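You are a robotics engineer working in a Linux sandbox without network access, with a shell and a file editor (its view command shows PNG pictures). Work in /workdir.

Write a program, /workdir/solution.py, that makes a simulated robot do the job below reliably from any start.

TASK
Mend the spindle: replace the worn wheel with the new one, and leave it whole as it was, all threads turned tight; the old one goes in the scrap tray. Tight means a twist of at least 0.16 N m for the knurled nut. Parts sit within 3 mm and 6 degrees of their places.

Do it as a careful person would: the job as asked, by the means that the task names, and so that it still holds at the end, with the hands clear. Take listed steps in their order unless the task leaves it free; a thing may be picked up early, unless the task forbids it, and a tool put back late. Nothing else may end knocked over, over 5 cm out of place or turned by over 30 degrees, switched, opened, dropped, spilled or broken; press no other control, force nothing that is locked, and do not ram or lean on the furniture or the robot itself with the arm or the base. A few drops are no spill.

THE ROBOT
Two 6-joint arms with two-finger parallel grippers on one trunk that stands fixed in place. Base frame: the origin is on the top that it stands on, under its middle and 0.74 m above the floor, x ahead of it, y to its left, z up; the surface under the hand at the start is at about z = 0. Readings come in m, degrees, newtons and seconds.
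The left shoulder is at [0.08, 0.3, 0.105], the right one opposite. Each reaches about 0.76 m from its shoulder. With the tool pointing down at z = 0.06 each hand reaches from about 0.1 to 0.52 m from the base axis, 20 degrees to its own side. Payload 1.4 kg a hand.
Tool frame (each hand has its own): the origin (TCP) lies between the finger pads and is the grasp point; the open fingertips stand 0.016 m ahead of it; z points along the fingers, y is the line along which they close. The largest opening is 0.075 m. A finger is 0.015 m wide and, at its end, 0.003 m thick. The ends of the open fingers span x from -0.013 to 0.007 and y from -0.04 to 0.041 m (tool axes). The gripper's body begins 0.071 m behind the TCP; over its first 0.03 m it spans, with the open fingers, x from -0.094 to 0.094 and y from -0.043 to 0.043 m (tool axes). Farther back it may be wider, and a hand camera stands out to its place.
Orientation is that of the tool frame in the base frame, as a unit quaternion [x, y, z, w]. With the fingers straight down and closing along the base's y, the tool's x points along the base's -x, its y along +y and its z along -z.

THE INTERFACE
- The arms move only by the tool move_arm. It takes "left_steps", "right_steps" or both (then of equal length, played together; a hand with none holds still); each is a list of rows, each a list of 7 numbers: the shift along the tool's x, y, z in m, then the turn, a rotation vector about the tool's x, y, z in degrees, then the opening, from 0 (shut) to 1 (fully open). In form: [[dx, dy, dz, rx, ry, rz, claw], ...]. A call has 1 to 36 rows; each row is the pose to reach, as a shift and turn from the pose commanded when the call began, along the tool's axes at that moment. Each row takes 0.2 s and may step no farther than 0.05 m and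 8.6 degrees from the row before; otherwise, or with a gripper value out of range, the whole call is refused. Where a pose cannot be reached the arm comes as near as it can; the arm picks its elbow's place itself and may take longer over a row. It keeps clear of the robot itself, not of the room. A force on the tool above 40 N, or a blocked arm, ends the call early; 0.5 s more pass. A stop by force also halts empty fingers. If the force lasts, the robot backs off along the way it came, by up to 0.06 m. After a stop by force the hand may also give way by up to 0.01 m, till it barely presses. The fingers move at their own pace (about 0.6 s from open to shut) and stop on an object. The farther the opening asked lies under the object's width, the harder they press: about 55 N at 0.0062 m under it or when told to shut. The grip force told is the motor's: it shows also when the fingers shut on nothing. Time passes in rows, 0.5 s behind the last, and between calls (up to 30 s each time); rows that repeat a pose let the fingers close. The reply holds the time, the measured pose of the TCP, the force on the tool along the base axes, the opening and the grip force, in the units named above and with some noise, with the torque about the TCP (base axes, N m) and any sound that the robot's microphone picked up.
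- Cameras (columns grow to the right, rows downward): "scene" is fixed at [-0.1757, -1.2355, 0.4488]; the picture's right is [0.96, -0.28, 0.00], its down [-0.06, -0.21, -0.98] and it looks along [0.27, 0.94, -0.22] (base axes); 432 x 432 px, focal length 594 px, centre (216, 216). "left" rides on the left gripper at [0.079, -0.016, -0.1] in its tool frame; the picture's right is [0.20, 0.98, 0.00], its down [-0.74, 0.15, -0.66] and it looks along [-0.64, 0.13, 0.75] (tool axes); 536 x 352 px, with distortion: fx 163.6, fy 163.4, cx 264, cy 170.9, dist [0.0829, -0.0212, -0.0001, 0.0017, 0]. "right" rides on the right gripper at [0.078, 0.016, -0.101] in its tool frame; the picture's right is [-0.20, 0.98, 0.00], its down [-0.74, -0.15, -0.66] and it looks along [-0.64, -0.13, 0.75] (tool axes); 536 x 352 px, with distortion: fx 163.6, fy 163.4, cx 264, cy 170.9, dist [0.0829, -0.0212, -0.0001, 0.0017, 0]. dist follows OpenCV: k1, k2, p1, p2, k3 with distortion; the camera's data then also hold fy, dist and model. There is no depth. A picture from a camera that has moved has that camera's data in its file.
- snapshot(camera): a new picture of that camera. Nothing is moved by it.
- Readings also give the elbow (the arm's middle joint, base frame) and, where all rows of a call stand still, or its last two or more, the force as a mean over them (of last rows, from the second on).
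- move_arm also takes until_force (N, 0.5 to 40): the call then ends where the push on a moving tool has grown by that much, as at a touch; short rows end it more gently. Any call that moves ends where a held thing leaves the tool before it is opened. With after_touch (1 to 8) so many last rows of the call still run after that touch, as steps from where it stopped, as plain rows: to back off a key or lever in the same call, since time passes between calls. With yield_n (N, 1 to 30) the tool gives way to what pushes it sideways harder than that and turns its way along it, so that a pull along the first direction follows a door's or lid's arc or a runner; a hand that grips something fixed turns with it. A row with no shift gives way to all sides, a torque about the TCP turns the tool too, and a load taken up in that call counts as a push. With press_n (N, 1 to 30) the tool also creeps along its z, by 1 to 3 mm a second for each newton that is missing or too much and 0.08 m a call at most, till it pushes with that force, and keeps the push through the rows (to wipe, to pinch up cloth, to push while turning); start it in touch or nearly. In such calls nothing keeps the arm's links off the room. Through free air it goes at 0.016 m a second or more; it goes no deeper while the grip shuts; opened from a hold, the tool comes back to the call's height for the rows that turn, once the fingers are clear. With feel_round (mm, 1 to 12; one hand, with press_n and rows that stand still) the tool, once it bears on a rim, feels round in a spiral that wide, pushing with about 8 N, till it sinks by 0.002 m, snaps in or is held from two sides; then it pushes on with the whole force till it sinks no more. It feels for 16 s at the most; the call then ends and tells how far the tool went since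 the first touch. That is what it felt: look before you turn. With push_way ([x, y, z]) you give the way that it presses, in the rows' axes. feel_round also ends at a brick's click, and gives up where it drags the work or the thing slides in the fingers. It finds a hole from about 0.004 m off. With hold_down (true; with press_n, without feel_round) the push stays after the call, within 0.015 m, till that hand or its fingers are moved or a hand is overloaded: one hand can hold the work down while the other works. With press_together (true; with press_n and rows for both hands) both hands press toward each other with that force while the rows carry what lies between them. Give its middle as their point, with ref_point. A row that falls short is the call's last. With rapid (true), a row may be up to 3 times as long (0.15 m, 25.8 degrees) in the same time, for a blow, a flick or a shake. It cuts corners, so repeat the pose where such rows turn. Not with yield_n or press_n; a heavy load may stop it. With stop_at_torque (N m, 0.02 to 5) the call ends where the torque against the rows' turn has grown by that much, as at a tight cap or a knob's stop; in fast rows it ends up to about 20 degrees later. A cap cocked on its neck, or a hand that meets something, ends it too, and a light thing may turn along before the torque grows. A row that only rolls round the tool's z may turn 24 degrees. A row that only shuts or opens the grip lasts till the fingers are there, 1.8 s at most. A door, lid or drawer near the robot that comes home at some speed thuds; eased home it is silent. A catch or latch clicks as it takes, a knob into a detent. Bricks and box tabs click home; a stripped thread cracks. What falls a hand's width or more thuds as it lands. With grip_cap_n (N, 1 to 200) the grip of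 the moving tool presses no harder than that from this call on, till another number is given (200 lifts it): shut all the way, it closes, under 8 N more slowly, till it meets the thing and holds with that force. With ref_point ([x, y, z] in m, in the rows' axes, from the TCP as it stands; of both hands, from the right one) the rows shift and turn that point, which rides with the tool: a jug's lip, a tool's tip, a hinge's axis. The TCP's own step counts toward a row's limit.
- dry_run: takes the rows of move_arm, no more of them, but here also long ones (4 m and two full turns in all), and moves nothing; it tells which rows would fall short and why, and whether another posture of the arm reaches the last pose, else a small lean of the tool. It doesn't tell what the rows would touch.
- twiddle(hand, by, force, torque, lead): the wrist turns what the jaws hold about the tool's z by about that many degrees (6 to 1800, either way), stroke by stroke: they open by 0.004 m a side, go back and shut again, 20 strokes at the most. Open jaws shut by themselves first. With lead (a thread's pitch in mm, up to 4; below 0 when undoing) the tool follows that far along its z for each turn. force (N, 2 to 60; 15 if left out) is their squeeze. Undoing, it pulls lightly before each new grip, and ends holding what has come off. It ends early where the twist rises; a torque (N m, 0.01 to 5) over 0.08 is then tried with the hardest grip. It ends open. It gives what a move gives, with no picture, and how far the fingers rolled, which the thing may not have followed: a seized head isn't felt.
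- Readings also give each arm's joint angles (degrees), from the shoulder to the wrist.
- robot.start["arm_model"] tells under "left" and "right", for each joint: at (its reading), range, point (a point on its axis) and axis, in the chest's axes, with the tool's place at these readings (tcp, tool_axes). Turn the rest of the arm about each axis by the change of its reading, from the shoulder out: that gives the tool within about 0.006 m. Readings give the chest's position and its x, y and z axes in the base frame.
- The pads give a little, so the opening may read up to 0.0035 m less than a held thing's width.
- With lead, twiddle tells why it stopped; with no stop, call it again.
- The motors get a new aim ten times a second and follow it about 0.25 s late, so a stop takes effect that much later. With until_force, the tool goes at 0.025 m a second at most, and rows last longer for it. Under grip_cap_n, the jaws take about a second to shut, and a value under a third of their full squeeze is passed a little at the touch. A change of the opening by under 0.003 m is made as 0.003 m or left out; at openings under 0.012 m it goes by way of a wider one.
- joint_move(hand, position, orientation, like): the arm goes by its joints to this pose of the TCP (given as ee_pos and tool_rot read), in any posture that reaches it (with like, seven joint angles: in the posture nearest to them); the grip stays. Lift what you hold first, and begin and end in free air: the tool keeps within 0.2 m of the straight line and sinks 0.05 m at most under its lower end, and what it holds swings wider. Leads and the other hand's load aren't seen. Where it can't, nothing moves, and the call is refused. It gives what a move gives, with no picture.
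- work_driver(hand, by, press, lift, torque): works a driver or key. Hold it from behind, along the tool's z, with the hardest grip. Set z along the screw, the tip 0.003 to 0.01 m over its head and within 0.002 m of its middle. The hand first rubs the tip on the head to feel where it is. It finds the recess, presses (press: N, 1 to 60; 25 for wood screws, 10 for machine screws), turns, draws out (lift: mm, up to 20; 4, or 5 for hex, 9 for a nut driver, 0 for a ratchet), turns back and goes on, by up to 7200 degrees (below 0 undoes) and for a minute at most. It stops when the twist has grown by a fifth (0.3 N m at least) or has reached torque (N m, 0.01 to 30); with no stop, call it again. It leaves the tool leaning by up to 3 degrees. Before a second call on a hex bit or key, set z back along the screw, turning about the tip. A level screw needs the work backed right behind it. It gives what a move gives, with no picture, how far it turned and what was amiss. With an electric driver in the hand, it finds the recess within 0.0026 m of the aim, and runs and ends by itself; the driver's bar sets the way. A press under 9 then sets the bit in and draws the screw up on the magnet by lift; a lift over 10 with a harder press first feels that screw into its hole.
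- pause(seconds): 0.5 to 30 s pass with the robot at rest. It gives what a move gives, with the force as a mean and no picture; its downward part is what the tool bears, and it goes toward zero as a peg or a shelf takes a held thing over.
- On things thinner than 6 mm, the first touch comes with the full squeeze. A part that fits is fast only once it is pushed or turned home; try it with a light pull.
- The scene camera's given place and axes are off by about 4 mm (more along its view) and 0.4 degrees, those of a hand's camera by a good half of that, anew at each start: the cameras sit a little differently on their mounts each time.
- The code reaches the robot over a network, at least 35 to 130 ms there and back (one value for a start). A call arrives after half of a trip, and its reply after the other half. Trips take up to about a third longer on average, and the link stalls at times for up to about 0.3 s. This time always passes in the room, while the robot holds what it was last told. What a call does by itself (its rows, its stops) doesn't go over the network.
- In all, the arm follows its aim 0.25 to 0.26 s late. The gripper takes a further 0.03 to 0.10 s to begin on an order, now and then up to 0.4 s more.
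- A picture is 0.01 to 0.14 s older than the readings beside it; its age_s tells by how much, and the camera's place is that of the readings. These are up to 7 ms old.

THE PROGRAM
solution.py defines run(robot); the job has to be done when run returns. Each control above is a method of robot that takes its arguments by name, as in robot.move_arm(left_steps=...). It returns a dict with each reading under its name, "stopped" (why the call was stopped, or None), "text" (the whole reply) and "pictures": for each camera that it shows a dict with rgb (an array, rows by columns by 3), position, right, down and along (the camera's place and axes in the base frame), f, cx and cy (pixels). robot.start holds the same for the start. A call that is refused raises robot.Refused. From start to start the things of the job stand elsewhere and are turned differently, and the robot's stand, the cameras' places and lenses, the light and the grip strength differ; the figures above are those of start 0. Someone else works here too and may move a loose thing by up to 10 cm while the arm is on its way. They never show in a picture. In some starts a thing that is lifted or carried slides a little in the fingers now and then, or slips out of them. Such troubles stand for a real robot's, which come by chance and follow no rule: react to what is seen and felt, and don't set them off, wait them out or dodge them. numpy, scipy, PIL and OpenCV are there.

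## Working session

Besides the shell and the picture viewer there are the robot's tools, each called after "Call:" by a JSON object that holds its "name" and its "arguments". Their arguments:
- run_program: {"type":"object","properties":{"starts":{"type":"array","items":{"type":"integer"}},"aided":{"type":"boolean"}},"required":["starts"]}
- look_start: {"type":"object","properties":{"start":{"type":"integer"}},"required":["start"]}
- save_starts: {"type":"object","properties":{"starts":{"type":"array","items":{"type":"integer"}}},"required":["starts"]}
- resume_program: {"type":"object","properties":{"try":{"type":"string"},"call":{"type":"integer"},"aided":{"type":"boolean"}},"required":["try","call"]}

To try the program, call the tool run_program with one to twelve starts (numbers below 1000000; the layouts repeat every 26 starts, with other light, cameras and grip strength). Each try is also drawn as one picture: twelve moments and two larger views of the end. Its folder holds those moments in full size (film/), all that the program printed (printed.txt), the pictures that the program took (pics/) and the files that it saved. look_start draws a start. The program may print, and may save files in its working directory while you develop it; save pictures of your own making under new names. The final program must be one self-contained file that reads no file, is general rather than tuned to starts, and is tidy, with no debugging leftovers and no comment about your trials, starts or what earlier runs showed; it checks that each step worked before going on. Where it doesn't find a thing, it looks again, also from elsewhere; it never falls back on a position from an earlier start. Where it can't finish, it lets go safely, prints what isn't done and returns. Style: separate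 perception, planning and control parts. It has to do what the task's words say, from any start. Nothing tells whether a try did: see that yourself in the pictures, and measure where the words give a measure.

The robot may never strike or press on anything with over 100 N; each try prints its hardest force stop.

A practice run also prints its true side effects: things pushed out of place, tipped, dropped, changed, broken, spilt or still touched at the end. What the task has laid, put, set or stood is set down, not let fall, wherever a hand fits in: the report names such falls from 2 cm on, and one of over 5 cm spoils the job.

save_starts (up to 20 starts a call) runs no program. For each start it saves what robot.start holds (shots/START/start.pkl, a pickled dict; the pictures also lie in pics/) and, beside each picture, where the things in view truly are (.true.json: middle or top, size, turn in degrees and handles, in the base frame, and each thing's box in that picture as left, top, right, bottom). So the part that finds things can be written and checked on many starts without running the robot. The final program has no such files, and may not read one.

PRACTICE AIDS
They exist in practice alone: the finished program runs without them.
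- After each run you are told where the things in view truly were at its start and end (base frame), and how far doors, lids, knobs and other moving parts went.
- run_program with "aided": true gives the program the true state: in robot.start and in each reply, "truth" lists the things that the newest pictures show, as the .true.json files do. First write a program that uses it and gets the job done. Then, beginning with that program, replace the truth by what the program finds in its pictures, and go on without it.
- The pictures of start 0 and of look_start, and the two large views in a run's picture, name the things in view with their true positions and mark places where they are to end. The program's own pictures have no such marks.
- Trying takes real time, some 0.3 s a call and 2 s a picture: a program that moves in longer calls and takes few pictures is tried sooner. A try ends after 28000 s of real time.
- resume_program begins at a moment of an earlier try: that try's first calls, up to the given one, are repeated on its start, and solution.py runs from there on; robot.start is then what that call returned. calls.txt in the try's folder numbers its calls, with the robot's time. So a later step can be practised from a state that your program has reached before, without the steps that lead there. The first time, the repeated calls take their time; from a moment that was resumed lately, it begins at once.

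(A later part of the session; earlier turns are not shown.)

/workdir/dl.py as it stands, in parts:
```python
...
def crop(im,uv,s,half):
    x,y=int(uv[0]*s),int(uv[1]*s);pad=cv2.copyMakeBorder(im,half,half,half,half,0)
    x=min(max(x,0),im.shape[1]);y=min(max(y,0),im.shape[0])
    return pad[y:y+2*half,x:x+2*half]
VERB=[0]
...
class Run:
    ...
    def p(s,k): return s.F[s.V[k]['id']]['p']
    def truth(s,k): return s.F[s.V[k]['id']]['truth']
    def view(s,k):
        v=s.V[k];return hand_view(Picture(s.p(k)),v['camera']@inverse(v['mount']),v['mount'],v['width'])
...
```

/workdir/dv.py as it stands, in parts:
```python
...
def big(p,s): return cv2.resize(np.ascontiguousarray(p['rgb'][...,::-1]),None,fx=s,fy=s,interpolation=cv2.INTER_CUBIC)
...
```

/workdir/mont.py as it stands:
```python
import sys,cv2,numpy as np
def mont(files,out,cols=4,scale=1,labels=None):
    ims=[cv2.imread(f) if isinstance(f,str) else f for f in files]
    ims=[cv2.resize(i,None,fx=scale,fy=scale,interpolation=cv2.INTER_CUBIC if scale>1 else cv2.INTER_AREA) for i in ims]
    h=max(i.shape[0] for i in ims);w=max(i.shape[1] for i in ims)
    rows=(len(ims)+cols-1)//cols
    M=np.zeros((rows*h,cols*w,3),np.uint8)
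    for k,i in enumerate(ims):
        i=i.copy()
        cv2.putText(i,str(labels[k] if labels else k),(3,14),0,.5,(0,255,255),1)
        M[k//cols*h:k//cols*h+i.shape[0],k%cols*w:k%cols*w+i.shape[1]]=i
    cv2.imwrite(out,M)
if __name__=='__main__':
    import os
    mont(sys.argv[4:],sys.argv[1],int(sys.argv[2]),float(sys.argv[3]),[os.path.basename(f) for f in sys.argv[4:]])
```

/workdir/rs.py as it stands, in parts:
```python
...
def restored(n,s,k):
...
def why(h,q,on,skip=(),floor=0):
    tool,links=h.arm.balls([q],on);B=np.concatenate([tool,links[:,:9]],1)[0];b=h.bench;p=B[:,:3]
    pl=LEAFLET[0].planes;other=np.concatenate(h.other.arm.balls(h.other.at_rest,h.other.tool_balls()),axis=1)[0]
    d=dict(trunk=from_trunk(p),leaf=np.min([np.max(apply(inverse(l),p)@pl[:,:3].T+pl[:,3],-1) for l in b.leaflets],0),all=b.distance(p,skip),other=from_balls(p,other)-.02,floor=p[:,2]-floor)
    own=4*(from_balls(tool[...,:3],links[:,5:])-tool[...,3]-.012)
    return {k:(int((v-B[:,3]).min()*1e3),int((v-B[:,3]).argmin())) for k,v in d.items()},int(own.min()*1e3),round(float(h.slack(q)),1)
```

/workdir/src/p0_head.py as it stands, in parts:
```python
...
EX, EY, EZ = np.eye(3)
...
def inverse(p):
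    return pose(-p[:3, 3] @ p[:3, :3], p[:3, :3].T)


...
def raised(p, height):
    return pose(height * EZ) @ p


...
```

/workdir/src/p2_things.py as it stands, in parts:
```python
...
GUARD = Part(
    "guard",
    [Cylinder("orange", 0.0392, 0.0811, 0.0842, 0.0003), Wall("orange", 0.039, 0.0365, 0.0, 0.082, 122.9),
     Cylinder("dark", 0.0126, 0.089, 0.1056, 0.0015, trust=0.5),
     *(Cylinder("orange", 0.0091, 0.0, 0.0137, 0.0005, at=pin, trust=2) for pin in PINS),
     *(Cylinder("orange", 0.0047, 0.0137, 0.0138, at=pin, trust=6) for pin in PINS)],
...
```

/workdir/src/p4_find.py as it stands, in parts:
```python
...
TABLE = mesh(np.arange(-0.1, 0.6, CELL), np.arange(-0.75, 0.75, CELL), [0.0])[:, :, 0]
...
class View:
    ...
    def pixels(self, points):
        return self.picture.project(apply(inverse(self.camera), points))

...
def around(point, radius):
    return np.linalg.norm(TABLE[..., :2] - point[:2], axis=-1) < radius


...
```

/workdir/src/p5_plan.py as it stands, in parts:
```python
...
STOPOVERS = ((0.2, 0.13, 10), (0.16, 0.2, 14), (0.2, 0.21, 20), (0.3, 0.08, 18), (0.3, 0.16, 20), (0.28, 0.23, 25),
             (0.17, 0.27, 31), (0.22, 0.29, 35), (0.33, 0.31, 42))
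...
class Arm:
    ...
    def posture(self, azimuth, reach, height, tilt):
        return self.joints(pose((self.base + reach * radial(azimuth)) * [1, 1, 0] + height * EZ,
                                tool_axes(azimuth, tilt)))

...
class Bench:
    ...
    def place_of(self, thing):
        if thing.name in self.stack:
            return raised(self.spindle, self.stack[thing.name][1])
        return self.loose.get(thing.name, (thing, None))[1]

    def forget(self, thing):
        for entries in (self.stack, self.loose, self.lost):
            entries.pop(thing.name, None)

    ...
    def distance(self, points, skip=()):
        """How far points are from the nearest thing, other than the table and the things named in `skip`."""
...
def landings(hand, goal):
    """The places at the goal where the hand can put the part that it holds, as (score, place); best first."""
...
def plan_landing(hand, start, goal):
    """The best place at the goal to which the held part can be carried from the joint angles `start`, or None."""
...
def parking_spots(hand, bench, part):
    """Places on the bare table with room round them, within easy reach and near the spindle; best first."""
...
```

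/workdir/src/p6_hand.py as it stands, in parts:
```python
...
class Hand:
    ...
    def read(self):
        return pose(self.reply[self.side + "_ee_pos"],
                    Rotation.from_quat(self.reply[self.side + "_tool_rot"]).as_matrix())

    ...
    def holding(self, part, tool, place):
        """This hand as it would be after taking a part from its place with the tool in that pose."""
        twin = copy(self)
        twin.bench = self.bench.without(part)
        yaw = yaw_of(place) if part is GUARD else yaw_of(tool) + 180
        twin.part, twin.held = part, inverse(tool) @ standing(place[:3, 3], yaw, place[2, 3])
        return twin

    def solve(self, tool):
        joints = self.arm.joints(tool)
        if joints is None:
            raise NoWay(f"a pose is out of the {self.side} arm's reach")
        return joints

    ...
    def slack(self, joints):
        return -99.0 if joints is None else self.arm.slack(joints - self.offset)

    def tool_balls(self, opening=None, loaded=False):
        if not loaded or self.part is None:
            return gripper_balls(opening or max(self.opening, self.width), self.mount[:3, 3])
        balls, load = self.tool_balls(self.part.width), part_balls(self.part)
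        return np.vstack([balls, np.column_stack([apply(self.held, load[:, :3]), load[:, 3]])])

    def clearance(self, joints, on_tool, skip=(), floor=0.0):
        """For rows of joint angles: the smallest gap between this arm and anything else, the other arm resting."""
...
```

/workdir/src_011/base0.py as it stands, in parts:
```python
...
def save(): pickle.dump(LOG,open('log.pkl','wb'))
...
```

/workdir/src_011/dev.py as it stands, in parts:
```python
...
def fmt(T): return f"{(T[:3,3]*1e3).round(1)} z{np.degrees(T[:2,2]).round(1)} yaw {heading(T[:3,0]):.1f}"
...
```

```bash
cd /workdir && cat dl.py rs.py sl.py nv.py; python3 sl.py 10 11 12 13; cat runs/013_start18/printed.txt | head -30
```

```text
"""offline helpers for new-format logs"""
import numpy as np, cv2, pickle, glob, time, sys
from mont import mont
from dv import big, dots, start, truth
np.set_printoptions(precision=4, suppress=True, linewidth=200)
for f in sorted(glob.glob('/workdir/src/p*.py')): exec(open(f).read())
def log(n, s): return pickle.load(open(f'/workdir/runs/{n:03d}_start{s}/log.pkl','rb'))
def frames(L):
    st={};out={}
    for e in L['log']:
        st.update({k:v for k,v in e['r'].items() if k not in('pictures','truth')})
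        for c,p in e['r'].get('pictures',{}).items(): out[e['n'],c]=dict(p=p,c=c,w=st.get(c+'_width'),st=dict(st),truth={t['name']:t for t in e['r'].get('truth',[])})
    return out
def deser(ss):
    out=[]
    for n,d in ss:
        o=globals()[n].__new__(globals()[n]);o.__dict__.update(d);out.append(o)
    return out
def overlay(p,items,s=3):
    im=big(p,s);P=Picture(p)
    for solids,seen,screens in items:
        E=outline(P,solids,seen,screens) if isinstance(solids,list) else solids
        if not len(E.points): continue
        sc=EdgeScan(P,E,seen,np.zeros(3),7);o,b=sc.nearest_edges(.8);ok=(b>.3)&(abs(o)<.8);c=E.colours!=''
        dots(im,sc.pixels[ok&c],s,(0,255,0));dots(im,sc.pixels[~ok&c],s,(0,0,255));dots(im,sc.pixels[~c],s,(255,255,0),0)
    return im
def fmt(T): return f"{(T[:3,3]*1e3).round(1)} z{np.degrees(T[:2,2]).round(1)} yaw {heading(T[:3,0]):.1f}"
def crop(im,uv,s,half):
    x,y=int(uv[0]*s),int(uv[1]*s);pad=cv2.copyMakeBorder(im,half,half,half,half,0)
    x=min(max(x,0),im.shape[1]);y=min(max(y,0),im.shape[0])
    return pad[y:y+2*half,x:x+2*half]
VERB=[0]
def note(*a):
    if VERB[0]: print(*a)
def tru(n): return ''
def turn_onto(a, b):
    axis = np.cross(a, b)
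    return unit(axis) * np.degrees(np.arctan2(np.linalg.norm(axis), a @ b))
NAMES={t.name:t for t in (*STACK,NEW_WHEEL,TRAY)}
class Run:
    def __init__(s,n,st):
        s.L=log(n,st);s.F=frames(s.L);s.V={v['id'][0]:v for v in s.L['views']}
    def p(s,k): return s.F[s.V[k]['id']]['p']
    def truth(s,k): return s.F[s.V[k]['id']]['truth']
    def view(s,k):
        v=s.V[k];return hand_view(Picture(s.p(k)),v['camera']@inverse(v['mount']),v['mount'],v['width'])
    def bench(s,k):
        v=s.V[k];b=Bench();b.spindle=v['spindle'];b.leaflets=v['leaflets'];b.stack={n:(NAMES[n],h) for n,h in v['stack'].items()};b.loose={n:(NAMES[n],h) for n,h in v['loose'].items()};return b
from t9 import *
def checkpoint(j): pass
def restored(n,s,k):
    ck=log(n,s)['ck'];d=pickle.loads(ck[list(ck)[k]]);N=NAMES
    pic=dict(rgb=np.zeros((4,4,3)),f=1,cx=0,cy=0,right=EX,down=EY,along=EZ,position=EX)
    r=FR(dict(d['start'],pictures=dict(left=pic,right=pic)));j=Job(r);b=j.bench
    b.spindle,b.leaflets,b.bare=d['spindle'],d['leaflets'],d['bare'];b.stack={k:(N[k],v) for k,v in d['stack'].items()};b.loose={k:(N[k],v) for k,v in d['loose'].items()}
    for h,x in zip(j.hands,d['hands']):
        h.arm.base=x.pop('base');h.__dict__.update(x);h.part=N.get(x['part']);r.r.update({k:v for k,v in h.reply.items() if k.startswith(h.side)});h.aim=h.read
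        if h.side==d['hand']: j.hand=h
    return j
def why(h,q,on,skip=(),floor=0):
    tool,links=h.arm.balls([q],on);B=np.concatenate([tool,links[:,:9]],1)[0];b=h.bench;p=B[:,:3]
    pl=LEAFLET[0].planes;other=np.concatenate(h.other.arm.balls(h.other.at_rest,h.other.tool_balls()),axis=1)[0]
    d=dict(trunk=from_trunk(p),leaf=np.min([np.max(apply(inverse(l),p)@pl[:,:3].T+pl[:,3],-1) for l in b.leaflets],0),all=b.distance(p,skip),other=from_balls(p,other)-.02,floor=p[:,2]-floor)
    own=4*(from_balls(tool[...,:3],links[:,5:])-tool[...,3]-.012)
    return {k:(int((v-B[:,3]).min()*1e3),int((v-B[:,3]).argmin())) for k,v in d.items()},int(own.min()*1e3),round(float(h.slack(q)),1)
from dl import *
import re
TN={"guard": "wheel guard", "nut": "knurled nut", "flange": "wheel flange"}
for f in sorted(sum([glob.glob(f'runs/{int(n):03d}_*/notes.txt') for n in sys.argv[1:]],[])):
    t=open(f).read()
    for m in re.finditer(r'\[(\d+) \d+s\] TROUBLE the (.*) slipped',t):
        L=pickle.load(open(f.replace('notes.txt','log.pkl'),'rb'))['log'];k=int(m[1]);e=L[k];side='left' if 'left_steps' in e['kw'] else 'right'
        prev=next(x for x in L[k-1::-1] if side+'_ee_pos' in x['r']);tk=[x for x in re.finditer(r'\[(\d+) (\d+)s\] STEP (.*)',t) if int(x[1])<k][-1]
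        g=next(x for x in L[k-1::-1] if 'grip_cap_n' in x['kw'])
        aft=next((y for x in L[k:] for y in x['r'].get('truth',[]) if x['name']=='snapshot' and y['name']==TN.get(m[2],m[2])),None)
        print(f[5:16],k,tk[3],'| grip',g['r'][side+'_ee_pos'],g['r']['clock'],'| from',prev['r'][side+'_ee_pos'],prev['r']['clock'],'| stop',e['r'][side+'_ee_pos'],e['r']['clock'],str(e['r']['stopped'])[:18],'| then',aft and (aft['centre'],aft['tilt']))
"""compact notes: nv.py RUN START [from-regex [to-regex]]"""
import sys,re,glob
t=open(f'/workdir/runs/{int(sys.argv[1]):03d}_start{sys.argv[2]}/notes.txt').read().splitlines()
a=sys.argv[3] if len(sys.argv)>3 else '';b=sys.argv[4] if len(sys.argv)>4 else 'zzzz'
on=False;last=None;out=''
for l in t:
    if not on and re.search(a,l): on=True
    elif on and re.search(b,l): break
    if not on or 'route' in l or "['stops so far" in l: continue
    m=re.match(r'\[(\d+) (\d+)s\]\s*(.*)',l)
    if not m: out+='\n'+l;continue
    x=re.sub(r'\s+',' ',m[3]).replace('[ ','[').replace(' ]',']').replace('z[0. 0.] ','')
    x=re.sub(r'^fix (\[.*?\]) \[.*?\]',r'fix\1',x);x=re.sub(r' yaw -?1(80|79)\.\d','',x).replace('in hand ','ih').replace('spindle ','sp ').replace(' yaw ',' y').replace(' tilt ',' t').replace(' foot ',' f')
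    out+=(' | ' if m[1]==last else f'\n{m[1]} ')+x[:230];last=m[1]
print(out)
011_start0/ 195 new wheel spindle | grip [0.2278, -0.2935, 0.0254] 372.4 | from [0.2266, -0.2931, 0.064] 374.4 | stop [0.2689, -0.2955, 0.1502] 376.4 stopped in row 5 ( | then ([0.242, -0.295, 0.016], 0)
012_start12 234 flange spindle | grip [0.0566, -0.5871, 0.0276] 407.4 | from [0.0566, -0.5871, 0.0276] 407.4 | stop [0.0564, -0.5859, 0.0629] 409.0 stopped in row 6 ( | then ([0.063, -0.571, 0.007], 0)
012_start12 274 nut spindle | grip [0.2894, -0.4076, 0.0192] 454.2 | from [0.2894, -0.4076, 0.0192] 454.2 | stop [0.2893, -0.4071, 0.0464] 455.6 stopped in row 5 ( | then ([0.289, -0.404, 0.007], 0)
012_start14 200 new wheel spindle | grip [0.221, -0.3687, 0.0211] 373.1 | from [0.2202, -0.3666, 0.0576] 375.2 | stop [0.2462, -0.3061, 0.114] 377.3 stopped in row 5 ( | then ([0.24, -0.342, 0.016], 0)
012_start21 255 nut spindle | grip [0.312, -0.3632, 0.0201] 432.8 | from [0.312, -0.3632, 0.0201] 432.8 | stop [0.3109, -0.3634, 0.0555] 434.5 stopped in row 6 ( | then ([0.312, -0.361, 0.007], 0)
013_start17 140 nut table | grip [0.199, -0.0759, 0.1449] 276.6 | from [0.2039, -0.0807, 0.1522] 281.4 | stop [0.2041, -0.0802, 0.1662] 282.6 stopped in row 3 ( | then ([0.2, -0.07, 0.136], 0)
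013_start18 163 flange table | grip [0.194, 0.0263, 0.1317] 307.8 | from [0.194, 0.0283, 0.1724] 309.8 | stop [0.2621, 0.1028, 0.2243] 312.2 stopped in row 5 ( | then ([0.241, 0.07, 0.071], 0)
013_start28 200 new wheel spindle | grip [0.1614, -0.2369, 0.022] 362.9 | from [0.1607, -0.2371, 0.0601] 364.9 | stop [0.1907, -0.1674, 0.1896] 367.3 stopped in row 7 ( | then ([0.194, -0.18, 0.02], 10)
013_start47 145 nut table | grip [0.1915, -0.0598, 0.1505] 285.1 | from [0.1917, -0.0687, 0.1686] 291.2 | stop [0.2608, -0.0839, 0.2238] 293.6 stopped in row 5 ( | then ([0.31, -0.051, 0.017], 90)
013_start51 199 new wheel spindle | grip [0.0953, 0.0853, 0.0241] 377.4 | from [0.0953, 0.0853, 0.0241] 377.4 | stop [0.0938, 0.0848, 0.0629] 379.4 stopped in row 7 ( | then ([0.107, 0.065, 0.016], 0)
Trying again: the flange slipped out of the fingers.
Trying again: the flange is not where it was.
Trying again: the flange was not found.
Trying again: the flange was not found.
Trying again: the flange was not found.
Trying again: the flange was not found.
Trying again: the flange was not found.
Stopped: the flange was not found.
Not done: flange to the table, worn wheel to the tray, new wheel to the spindle, flange to the spindle, nut to the spindle, guard to the spindle.
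```

```bash
cd /workdir && python3 nv.py 13 18 "STEP flange" | head -70; ls runs/013_start18/pics | sed -n 30,70p | tr '\n' ' '
```

```text
152 STEP flange table
154 sp 0.86 259 | fix[-0.4 0.6 -0.4]
156 sp 0.87 255 | fix[-0. -0.3 0.2]
162 ih[(0.8, 79)] | took left 0.0248 [3.3 -0.7 22.4] z[-16.8 0.] T[0.199, 0.032] f0.147 y-90 t0
163 EXTRA ['stopped in row 5 (left hand): the held thing left the tool; the commanded pose is now the measured one'] | STOP left stopped in row 5 (left hand): the held thing left the tool; the commanded pose is now the measured one 0.3783 80.7 | TROUBLE the flange slipped out of the fingers
164 STEP flange table
166 find flange [] T[0.241, 0.07] f0.064 y-81 t0
168 find flange [] T[0.241, 0.07] f0.064 y-81 t0
170 find flange [] T[0.241, 0.07] f0.064 y-81 t0
173 find flange [] T[0.241, 0.07] f0.064 y-81 t0
175 find flange [('[241.6 72.4 63.] y-0.0', 0.77, 42)] T[0.241, 0.07] f0.064 y-81 t0
177 look at flange [238.1 70.7 65.9] y-0.0 0.51 34 T[0.241, 0.07] f0.064 y-81 t0 | find flange [] T[0.241, 0.07] f0.064 y-81 t0 | TROUBLE the flange is not where it was | STEP flange table
180 find flange [] T[0.241, 0.07] f0.064 y-81 t0
182 find flange [] T[0.241, 0.07] f0.064 y-81 t0
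184 find flange [] T[0.241, 0.07] f0.064 y-81 t0
187 find flange [] T[0.241, 0.07] f0.064 y-81 t0
189 find flange [] T[0.241, 0.07] f0.064 y-81 t0
191 find flange [] T[0.241, 0.07] f0.064 y-81 t0
194 find flange [] T[0.241, 0.07] f0.064 y-81 t0
196 find flange [] T[0.241, 0.07] f0.064 y-81 t0
198 find flange [] T[0.241, 0.07] f0.064 y-81 t0
200 find flange [] T[0.241, 0.07] f0.064 y-81 t0
202 find flange [] T[0.241, 0.07] f0.064 y-81 t0
204 find flange [] T[0.241, 0.07] f0.064 y-81 t0
206 find flange [] T[0.241, 0.07] f0.064 y-81 t0
208 find flange [] T[0.241, 0.07] f0.064 y-81 t0
210 find flange [] T[0.241, 0.07] f0.064 y-81 t0
213 find flange [] T[0.241, 0.07] f0.064 y-81 t0
215 find flange [] T[0.241, 0.07] f0.064 y-81 t0
217 find flange [] T[0.241, 0.07] f0.064 y-81 t0
219 find flange [] T[0.241, 0.07] f0.064 y-81 t0
221 find flange [] T[0.241, 0.07] f0.064 y-81 t0
223 find flange [] T[0.241, 0.07] f0.064 y-81 t0
225 find flange [] T[0.241, 0.07] f0.064 y-81 t0
227 find flange [] T[0.241, 0.07] f0.064 y-81 t0
229 find flange [] T[0.241, 0.07] f0.064 y-81 t0
230 find flange [] T[0.241, 0.07] f0.064 y-81 t0 | TROUBLE the flange was not found | STEP flange table
233 find flange [] T[0.241, 0.07] f0.064 y-81 t0
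235 find flange [] T[0.241, 0.07] f0.064 y-81 t0
237 find flange [] T[0.241, 0.07] f0.064 y-81 t0
240 find flange [] T[0.241, 0.07] f0.064 y-81 t0
242 find flange [] T[0.241, 0.07] f0.064 y-81 t0
244 find flange [] T[0.241, 0.07] f0.064 y-81 t0
247 find flange [] T[0.241, 0.07] f0.064 y-81 t0
249 find flange [] T[0.241, 0.07] f0.064 y-81 t0
251 find flange [] T[0.241, 0.07] f0.064 y-81 t0
253 find flange [] T[0.241, 0.07] f0.064 y-81 t0
255 find flange [] T[0.241, 0.07] f0.064 y-81 t0
257 find flange [] T[0.241, 0.07] f0.064 y-81 t0
259 find flange [] T[0.241, 0.07] f0.064 y-81 t0
261 find flange [] T[0.241, 0.07] f0.064 y-81 t0
263 find flange [] T[0.241, 0.07] f0.064 y-81 t0
266 find flange [] T[0.241, 0.07] f0.064 y-81 t0
268 find flange [] T[0.241, 0.07] f0.064 y-81 t0
270 find flange [] T[0.241, 0.07] f0.064 y-81 t0
272 find flange [] T[0.241, 0.07] f0.064 y-81 t0
274 find flange [] T[0.241, 0.07] f0.064 y-81 t0
276 find flange [] T[0.241, 0.07] f0.064 y-81 t0
278 find flange [] T[0.241, 0.07] f0.064 y-81 t0
280 find flange [] T[0.241, 0.07] f0.064 y-81 t0
282 find flange [] T[0.241, 0.07] f0.064 y-81 t0
283 find flange [] T[0.241, 0.07] f0.064 y-81 t0 | TROUBLE the flange was not found | STEP flange table
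286 find flange [] T[0.241, 0.07] f0.064 y-81 t0
288 find flange [] T[0.241, 0.07] f0.064 y-81 t0
290 find flange [] T[0.241, 0.07] f0.064 y-81 t0
293 find flange [] T[0.241, 0.07] f0.064 y-81 t0
295 find flange [] T[0.241, 0.07] f0.064 y-81 t0
297 find flange [] T[0.241, 0.07] f0.064 y-81 t0
300 find flange [] T[0.241, 0.07] f0.064 y-81 t0
033_left.png 036_left.json 036_left.png 041_left.json 041_left.png 044_left.json 044_left.png 055_left.json 055_left.png 058_left.json 058_left.png 060_left.json 060_left.png 063_left.json 063_left.png 085_left.json 085_left.png 106_left.json 106_left.png 127_left.json 127_left.png 151_left.json 151_left.png 170_left.json 170_left.png 173_left.json 173_left.png 183_left.json 183_left.png 185_left.json 185_left.png 188_left.json 188_left.png 194_left.json 194_left.png 198_left.json 198_left.png 200_left.json 200_left.png 203_left.json 203_left.png 
```

```bash
cd /workdir && cat > f1.py <<'E'
from dl import *
n,s=int(sys.argv[1]),int(sys.argv[2]);name=sys.argv[3];ks=list(map(int,sys.argv[4:]))
R=Run(n,s);ims=[]
for k in ks:
    v=R.view(k);t=R.truth(k).get(name)
    if t is None: print(k,'not in view');continue
    uv=v.pixels(np.array(t['centre']));im=crop(big(R.p(k),5),uv,5,200).copy();cv2.putText(im,str(k),(5,20),0,.7,(0,255,255),2);ims.append(im)
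while len(ims)%4: ims.append(ims[0]*0)
cv2.imwrite('v/a.png',np.vstack([np.hstack(ims[i:i+4]) for i in range(0,len(ims),4)]))
E
OMP_NUM_THREADS=1 python3 f1.py 13 18 "wheel flange" 166 168 170 173 175 177 180 187
```

```text
(no output)
```

View /workdir/v/a.png

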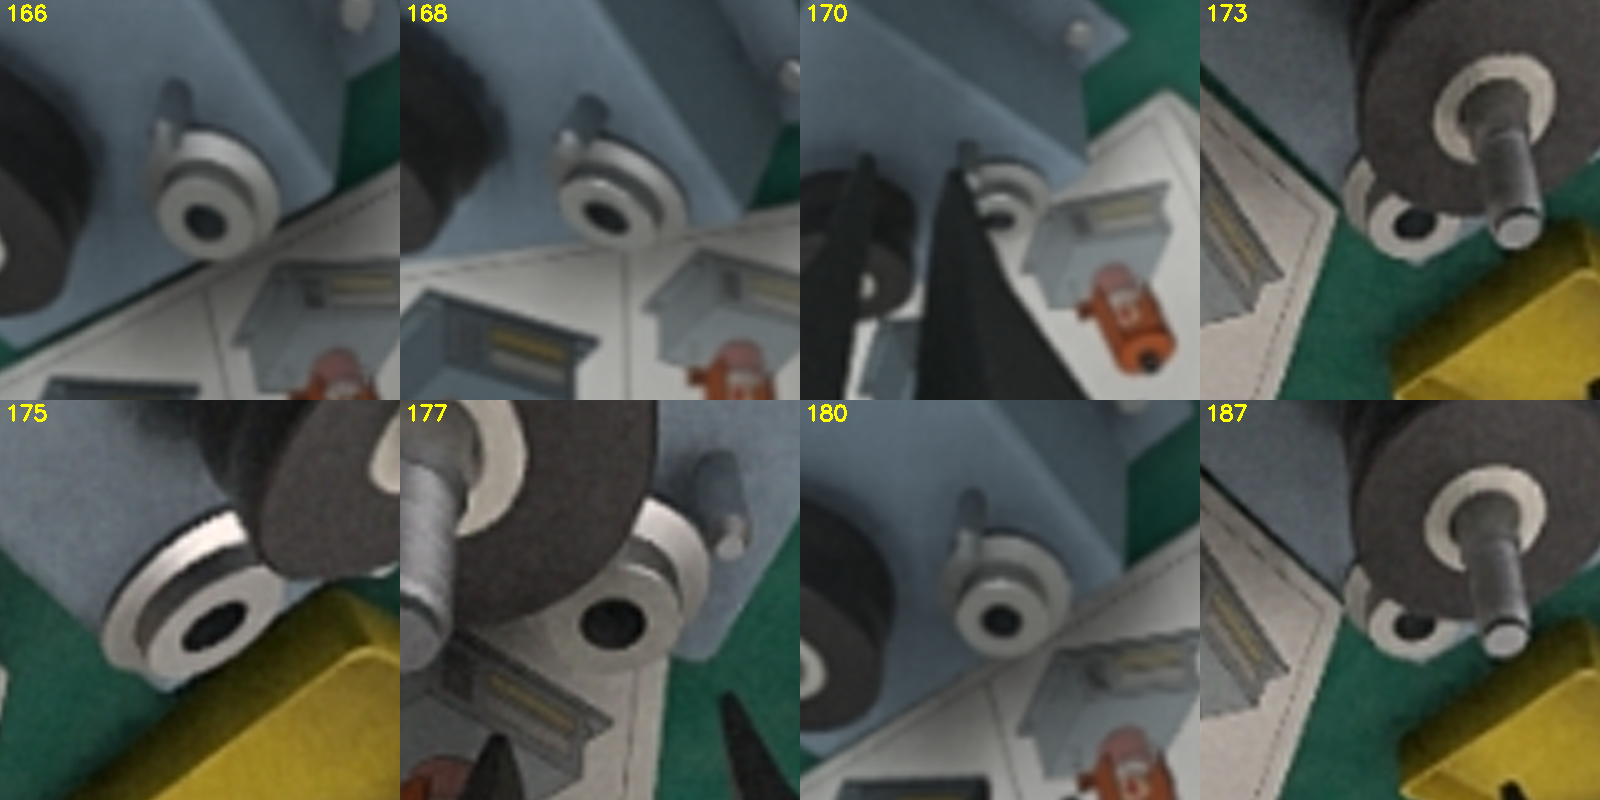

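```bash
cd /workdir && python3 nv.py 13 47 "slipped" | head -12 | cut -c1-250; grep -n -E "route|STEP|took|TROUBLE|leaflets" runs/013_start42/notes.txt | sed -n 10,40p | cut -c1-260; cat sim.py; cat simall.sh
```

```text
145 TROUBLE the nut slipped out of the fingers
146 STEP nut table
148 find nut [] T[0.31, -0.051] f-0.001 y-14 t90
150 find nut [] T[0.31, -0.051] f-0.001 y-14 t90
152 find nut [] T[0.31, -0.051] f-0.001 y-14 t90
155 find nut [] T[0.31, -0.051] f-0.001 y-14 t90
157 find nut [] T[0.31, -0.051] f-0.001 y-14 t90
159 find nut [] T[0.31, -0.051] f-0.001 y-14 t90
162 find nut [] T[0.31, -0.051] f-0.001 y-14 t90
164 find nut [] T[0.31, -0.051] f-0.001 y-14 t90
166 find nut [] T[0.31, -0.051] f-0.001 y-14 t90
11:[19 31s]   route right 2 0.025 [0.106 0.105] [ 75. -23.  96.  86.   0.   0.]
12:[21 34s]   route right 2 0.025 [0.105 0.104] [ 55. -24.  84.  84.   0.   0.]
16:[23 36s] spindle [165.8 -18.    0. ] z[0. 0.] yaw -0.1 T[0.15, -0.02] foot 0.064 yaw -90 tilt 0 leaflets ['[ 275.8 -105.6    0. ] z[0. 0.] yaw -5.7', '[348.4 797.4   0. ] z[0. 0.] yaw -0.3'] T[0.36, -0.112] foot 0.0 yaw -96 tilt 0
19:[24 36s] STEP guard table
20:[24 36s]   route right 2 0.025 [0.106 0.074] [69. -2. 77. 80.  0. -1.]
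21:[24 36s]   route right 5 0.025 [0.014 0.038] [-32. -19. 118.  57.   1.  -2.]
22:[24 36s]   route left 2 0.025 [0.112 0.112] [ 45. -19.  96.  83.   0.   0.]
23:[25 49s]   route right 2 0.025 [0.106 0.034] [69. -6. 92. 69.  0. -1.]
29:[32 58s]   took right 0.0249 [39.8 -1.1 96. ] z[-24.    0.7] yaw -109.0 T[0.148, -0.021] foot 0.146 yaw -90 tilt 1
30:[32 58s] TROUBLE there is no free spot for the guard
31:[32 58s] STEP guard table
32:[32 58s] TROUBLE there is no free spot for the guard
33:[32 58s] STEP guard table
34:[32 58s] TROUBLE there is no free spot for the guard
35:[32 58s] STEP guard table
36:[32 58s] TROUBLE there is no free spot for the guard
37:[32 58s] STEP guard table
38:[32 58s] TROUBLE there is no free spot for the guard
39:[32 58s] STEP guard table
40:[32 58s] TROUBLE there is no free spot for the guard
41:[32 58s] STEP guard table
42:[32 58s] TROUBLE there is no free spot for the guard
43:[32 58s] STEP guard table
46:[34 95s]   route right 3 0.025 [0.022 0.112] [-45. -19.  96.  83.   0.   0.]
"""planner-only rehearsal of the whole Job: sim.py SEED STARTS..."""
from t9 import *
import traceback
def checkpoint(j): pass
class R2(FR):
    class Refused(Exception): pass
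    def move_arm(s,**k):
        r=FR.move_arm(s,**k)
        for h in s.job.hands:
            if h.side+'_steps' in k:
                if h.opening==0: r[h.side+'_width']=s.w
                if h.part: s.top=max(s.top,h.load[2,3]);s.carry+=len(k[h.side+'_steps'])
        return r
class L2(Lookout):
    def survey(s):
        b=s.bench;T=s.T;g=s.g;sh=pose([*(g.normal(size=2)*[.008,.004]+[.004,0]),0])
        tp=lambda n,d=90:sh@standing(T[n]['centre'],T[n]['yaw']+d)
        b.spindle=tp('wheel guard');b.leaflets=[tp('leaflet')@pose([-.0965+g.normal()*.005,0,0])];b.loose={'tray':(TRAY,tp('scrap tray',0)),'new wheel':(NEW_WHEEL,tp('new wheel'))}
        b.bare=(b.distance(TABLE+.002*EZ)>.012)&(TABLE[...,0]>.1)&(TABLE[...,0]<.56)&(abs(TABLE[...,1]-b.spindle[1,3])<.48)
        loc=apply(inverse(b.leaflets[0]),TABLE);b.bare&=~((loc[...,0]>0)&(abs(loc[...,1])<.24))
        for h in s.hands:
            h.arm.base=h.arm.base+sh[:3,3]+g.normal(size=3)*[.007,.007,.002];h.offset=h.usual_offset=g.normal(size=6)*[.7,.7,1,1.7,1.5,1.5]
            h.move(pose(h.now[:3,3]*[1,1,0]+[-.02,0,.22],tool_axes(h.joints[0],25)))
        for h in s.hands: h.rest()
        s.true={}
    def look(s,h): pass
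    def look_at_spindle(s,h,without=None): pass
    def height_on_spindle(s,h,p): return p.seat
    def look_at(s,h,t):
        b=s.bench;p=b.place_of(t)
        if h.now[2,3]>p[2,3]+getattr(t,'pad',0)+.03 and s.g.random()<s.pm and t.name not in s.true and t is not WORN_WHEEL:
            for _ in range(30):
                q=standing(p[:3,3]+radial(s.g.uniform(0,360))*s.g.uniform(.04,.1),yaw_of(p)+s.g.uniform(-20,20))
                if b.distance(q[:3,3]+.01*EZ,[t.name])>getattr(t,'radius',.08)+.015:
                    b.enter(t,q);s.true[t.name]=1;s.o.append(f'mv({t.name[:2]} {q[0,3]:.2f},{q[1,3]:.2f})');break
        return b.place_of(t)
def one(s,seed,pm):
    r=R2(start(s));r.top=r.carry=0;j=r.job=Job(r);l=j.lookout=L2(r,j.hands,j.bench);l.T=truth(s);l.g=np.random.default_rng([s,seed]);l.pm=pm;o=l.o=[];t0=time.time()
    def grip(h,part,force=200): r.w=part.width;h.set_opening(0.);o.append(part.name[:2]+h.side[0].upper()+f"{h.clearance([h.joints],h.tool_balls(part.gap),[part.name],-.03)[0]*1e3:.0f}")
    Hand.grip=grip;Hand.touch_down=lambda h,t:h.move(t)
    def uns(): lo,hi,_=j.stroke_ends();o.append(f'n{hi-lo:.0f}');j.swing(hi,.13);grip(j.hand,NUT)
    def scr(): lo,hi,_=j.stroke_ends();o.append(f'n{hi-lo:.0f}');j.hand.let_go(NUT);j.swing(hi,.12)
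    j.unscrew,j.screw_down=uns,scr
    j.line_up=lambda f:None;j.slide_down=lambda f:j.hand.move(f(j.hand.part.seat))
    globals_=Job.mend.__globals__;globals_['print']=lambda x:o.append('<'+x[14:]+'>');globals_['checkpoint']=lambda j:None;globals_['covered_table']=lambda v,r:r&False
    try: j.mend();j.withdraw();res='ok'
    except Trouble as e: res='FAIL '+str(e)
    except Exception: res=' '.join(traceback.format_exc().split())[-200:]
    o=[x for i,x in enumerate(o) if not i or x!=o[i-1]]
    builtins.print(s,res,' '.join(o),f'top{r.top:.2f} c{r.carry} {time.time()-t0:.0f}s',flush=True);return j
if __name__=='__main__':
    for s in sys.argv[3:]: one(int(s),int(sys.argv[1]),float(sys.argv[2]))
export OMP_NUM_THREADS=1; timeout 560 python3 sim.py $1 $2 $(seq 0 14) > o1 2>&1 & timeout 560 python3 sim.py $1 $2 $(seq 15 25) > o2 2>&1; wait; cat o1 o2 | cut -c1-330
```

```bash
cd /workdir && python3 -c "
from PIL import Image
import glob
a=Image.open('runs/013_start42/film.png');print(a.size);a.resize((a.size[0]*3//4,a.size[1]*3//4)).save('v/a.png')"
```

```text
(1280, 1000)
```

View /workdir/v/a.png

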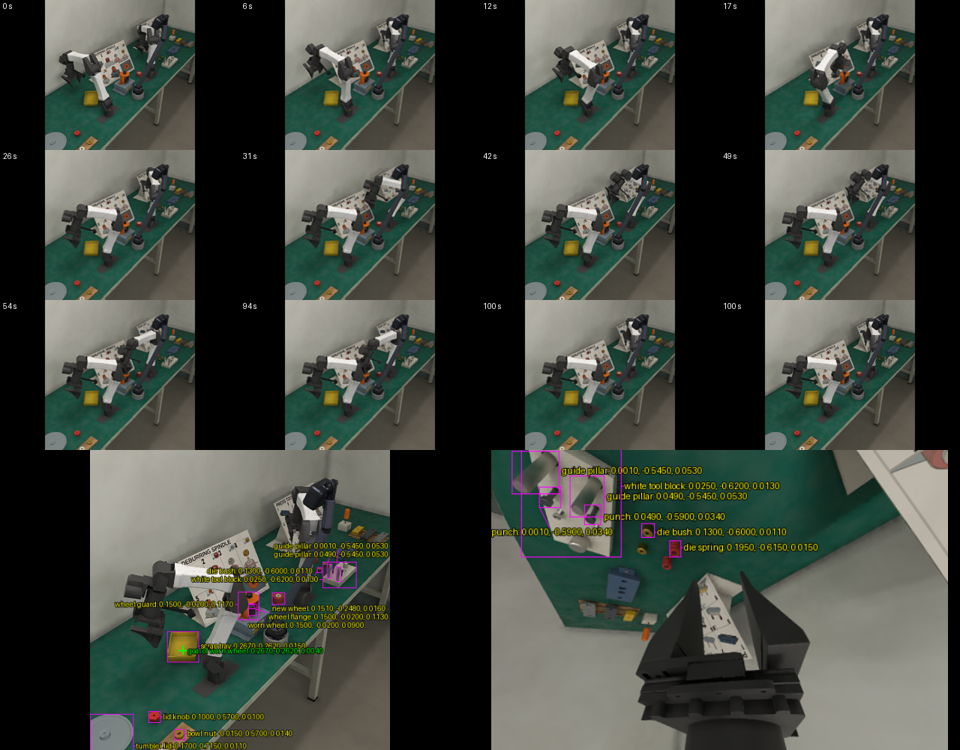

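```bash
cd /workdir && cat > f2.py <<'E'
from rs import *
j=restored(13,42,0);b=j.bench;R=Run(13,42);v=R.V[32]
h=j.hands[1]
tool=v['camera']@inverse(v['mount'])
im=np.zeros((*TABLE.shape[:2],3),np.uint8);im[b.bare]=(0,120,0);im[b.distance(TABLE+.01*EZ)<0]=(0,0,200)
for hh in j.hands:
    tw=hh.holding(GUARD,b.place_of(GUARD)@inverse(v['held']),b.place_of(GUARD))
    sp=parking_spots(tw,tw.bench,GUARD);print(hh.side,[tuple(s[:2,3].round(2)) for s in sp])
    for s in sp: im[around(s[:3,3],.006)]=(255,255,0) if hh is h else (255,0,255)
    print([(round(sc,2),fmt(p)) for sc,p in landings(tw,'table')])
im=cv2.resize(im[::-1,::-1],None,fx=7,fy=7,interpolation=0);cv2.imwrite('v/a.png',im)
print({k:fmt(x[1]) for k,x in b.loose.items()},h.arm.base)
E
OMP_NUM_THREADS=1 python3 f2.py
```

```text
left [(np.float64(0.5), np.float64(0.25)), (np.float64(0.49), np.float64(0.21)), (np.float64(0.47), np.float64(0.28)), (np.float64(0.44), np.float64(0.31)), (np.float64(0.53), np.float64(0.2)), (np.float64(0.46), np.float64(0.24)), (np.float64(0.45), np.float64(0.19)), (np.float64(0.59), np.float64(0.05))]
[(np.float64(0.26), '[500. 250.   0.] z[0. 0.] yaw -20.0'), (np.float64(0.09), '[490. 210.   0.] z[0. 0.] yaw -40.0'), (np.float64(0.09), '[470. 280.   0.] z[0. 0.] yaw -10.0'), (np.float64(0.01), '[440. 310.   0.] z[0. 0.] yaw 0.0'), (np.float64(-0.23), '[460. 240.   0.] z[0. 0.] yaw -20.0'), (np.float64(-0.27), '[530. 200.   0.] z[0. 0.] yaw -50.0'), (np.float64(-0.49), '[450. 190.   0.] z[0. 0.] yaw -60.0')]
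right [(np.float64(0.27), np.float64(-0.43)), (np.float64(0.23), np.float64(-0.44)), (np.float64(0.31), np.float64(-0.42)), (np.float64(0.23), np.float64(-0.4)), (np.float64(0.5), np.float64(0.22)), (np.float64(0.59), np.float64(0.04)), (np.float64(0.49), np.float64(0.26)), (np.float64(0.47), np.float64(0.19))]
[(np.float64(1.38), '[ 270. -430.    0.] z[0. 0.] yaw -100.0'), (np.float64(1.29), '[ 230. -440.    0.] z[0. 0.] yaw -110.0'), (np.float64(1.13), '[ 310. -420.    0.] z[0. 0.] yaw -100.0'), (np.float64(1.09), '[ 230. -400.    0.] z[0. 0.] yaw -100.0')]
{'tray': '[275.2 252.4   0. ] z[0. 0.] yaw 130.2', 'new wheel': '[ 160.5 -265.3    0. ] z[0. 0.] yaw 0.0'} [ 0.0585 -0.2981  0.1063]
```

View /workdir/v/a.png

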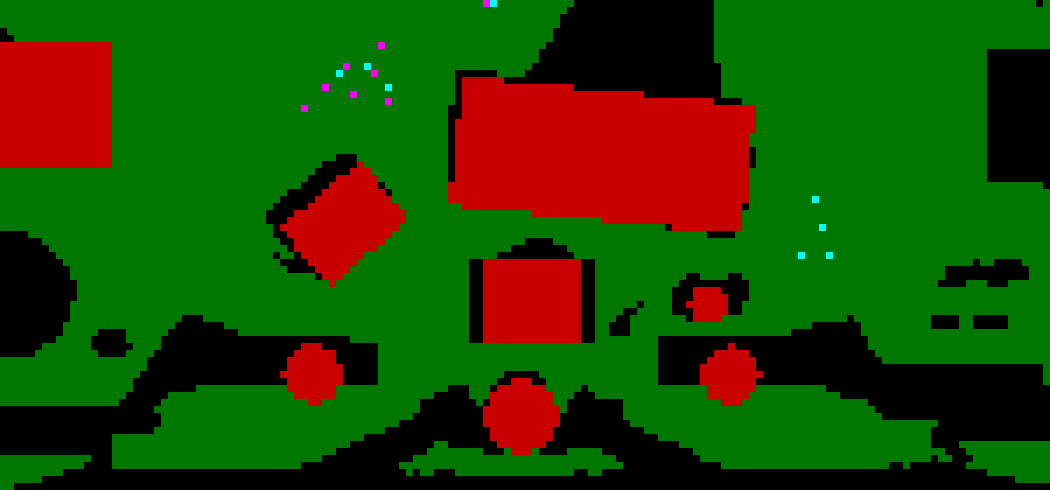

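```bash
cd /workdir && cat > f2.py <<'E'
from rs import *
import dl
j=restored(13,42,0);b=j.bench;R=Run(13,42);v=R.V[32]
h=j.hands[1]
tool=v['camera']@inverse(v['mount'])
h.part=GUARD;h.held=v['held'];b.forget(GUARD)
q=h.solve(tool);print(q,h.offset,h.slack(q),fmt(tool@h.held));on=h.tool_balls(loaded=True)
print(why(h,q,on),len(on))
VERB[0]=1
print(plan_landing(h,q,'table'))
for az in (60,45,30,15,0,-15,-30):
    print(az,[(int(h.clearance([p],on)[0]*1e3),round(float(h.slack(p)))) for p in (h.arm.posture(az,*s) for s in STOPOVERS)])
for l in (.03,.06,.1,.15):
    p=h.solve(raised(tool,l));print(l,why(h,p,on))
E
OMP_NUM_THREADS=1 python3 f2.py; sed -n 23,30p runs/013_start42/notes.txt; grep -n " arm " runs/013_start42/notes.txt
```

```text
[69.1218 -1.7615 77.819  79.5532  0.438  -0.9014] [-0.1307  0.6435 -1.8293 -1.5736  0.2313  1.3841] 6.87325904155243 [163.9 -19.9 146.9] z[0.2 0.6] yaw 0.1
({'trunk': (100, 37), 'leaf': (138, 29), 'all': (10, 26), 'other': (187, 17), 'floor': (144, 27)}, 289, 6.9) 45
  route right 5 0.025 [0.011 0.038] [-32. -19. 118.  57.   1.  -2.]
[[-0.1736  0.9848  0.      0.27  ]
 [-0.9848 -0.1736  0.     -0.43  ]
 [ 0.      0.      1.      0.    ]
 [ 0.      0.      0.      1.    ]]
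60 [(-1, 17), (39, 2), (17, 7), (-63, 24), (-24, 20), (-8, 12), (64, 1), (61, 6), (75, 13)]
45 [(12, 17), (57, 2), (47, 7), (-32, 24), (-2, 20), (37, 12), (99, 1), (92, 6), (35, 13)]
30 [(7, 17), (57, 2), (36, 7), (-67, 24), (-58, 20), (-17, 12), (76, 1), (47, 6), (-20, 13)]
15 [(-15, 17), (44, 2), (8, 7), (-67, 24), (-76, 20), (-54, 12), (50, 1), (14, 6), (-47, 13)]
0 [(-28, 17), (32, 2), (-5, 7), (-67, 24), (-71, 20), (-50, 12), (37, 1), (-1, 6), (-28, 13)]
-15 [(-2, 17), (33, 2), (17, 7), (-32, 24), (6, 20), (3, 12), (38, 1), (24, 6), (14, 13)]
-30 [(12, 17), (57, 2), (40, 7), (-32, 24), (49, 20), (71, 12), (69, 1), (54, 6), (84, 13)]
0.03 ({'trunk': (123, 37), 'leaf': (151, 29), 'all': (40, 26), 'other': (187, 17), 'floor': (174, 27)}, 188, -1.2)
0.06 ({'trunk': (131, 37), 'leaf': (165, 29), 'all': (70, 26), 'other': (191, 17), 'floor': (204, 27)}, 64, -10.9)
[25 49s]   route right 2 0.025 [0.106 0.034] [69. -6. 92. 69.  0. -1.]
[27 51s]     spindle 0.8 242
[27 51s]   fix [ 0.9 -2.1 -2.9] [ 0.1  0.1 -0.3]
[29 54s]     spindle 0.77 272
[29 54s]   fix [ 0.  -0.3 -0.3] [-0.   0.   0.1]
[32 58s]     in hand [(0.77, 190)]
[32 58s]   took right 0.0249 [39.8 -1.1 96. ] z[-24.    0.7] yaw -109.0 T[0.148, -0.021] foot 0.146 yaw -90 tilt 1
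[32 58s] TROUBLE there is no free spot for the guard
14:[23 36s]   arm [0.0603 0.2981 0.1075] [ 0.1  0.4 -1.4 -1.7  1.7  1. ]
15:[23 36s]   arm [ 0.0585 -0.2981  0.1063] [-0.1  0.6 -1.8 -1.6  0.2  1.4]Traceback (most recent call last):
  File "/workdir/f2.py", line 14, in <module>
    p=h.solve(raised(tool,l));print(l,why(h,p,on))
  File "<string>", line 82, in solve
dl.NoWay: a pose is out of the right arm's reach
```

```bash
cd /workdir && cat > f3.py <<'E'
import re,glob,numpy as np,collections
D=collections.defaultdict(list)
for f in glob.glob('runs/01[23]_*/notes.txt'):
    for m in re.finditer(r'look at (.*?) \[.*? yaw \S+ (\S+) (\d+) ',open(f).read()): D[m[1]].append((float(m[2]),int(m[3])))
for k,v in D.items():
    v=np.array(v);print(k,len(v),np.percentile(v[:,0],[0,5,25,50,75]).round(2),np.percentile(v[:,1],[0,5,50]))
E
python3 f3.py; OMP_NUM_THREADS=1 python3 f1.py 13 47 "knurled nut" 148 150 152 155 157 159 162 164; python3 nv.py 13 47 "slipped" | grep -v "nut \[\] " | head -8 | cut -c1-300; cat ed.py
```

```text
guard 69 [0.01 0.37 0.82 0.83 0.85] [  5.   85.4 214. ]
nut 70 [0.   0.77 0.86 0.92 0.94] [ 0. 69. 80.]
flange 67 [0.   0.78 0.83 0.91 0.98] [ 0. 68. 88.]
tray 23 [0.28 0.64 0.74 0.78 0.83] [ 59.   94.9 153. ]
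worn wheel 21 [0.81 0.82 0.84 0.84 0.84] [56. 56. 58.]
new wheel 55 [0.   0.94 0.99 1.   1.  ] [  0.  155.2 169. ]

145 TROUBLE the nut slipped out of the fingers
146 STEP nut table
201 find nut [('[316.6 -49.9 0.] y-0.0', 0.64, 25)] T[0.31, -0.051] f-0.001 y-14 t90 | TROUBLE no hand gets at the nut | STEP nut table | TROUBLE no hand gets at the nut | STEP nut table | TROUBLE no hand gets at the nut | STEP nut table | TROUBLE no hand gets at the nut | STEP nut table | TROUBLE n
202 real 493
def sub(f,a,b):
    f='/workdir/src/'+[x for x in __import__('os').listdir('/workdir/src') if x.startswith(f)][0]
    s=open(f).read();assert s.count(a)==1,(f,a,s.count(a));open(f,'w').write(s.replace(a,b))
```

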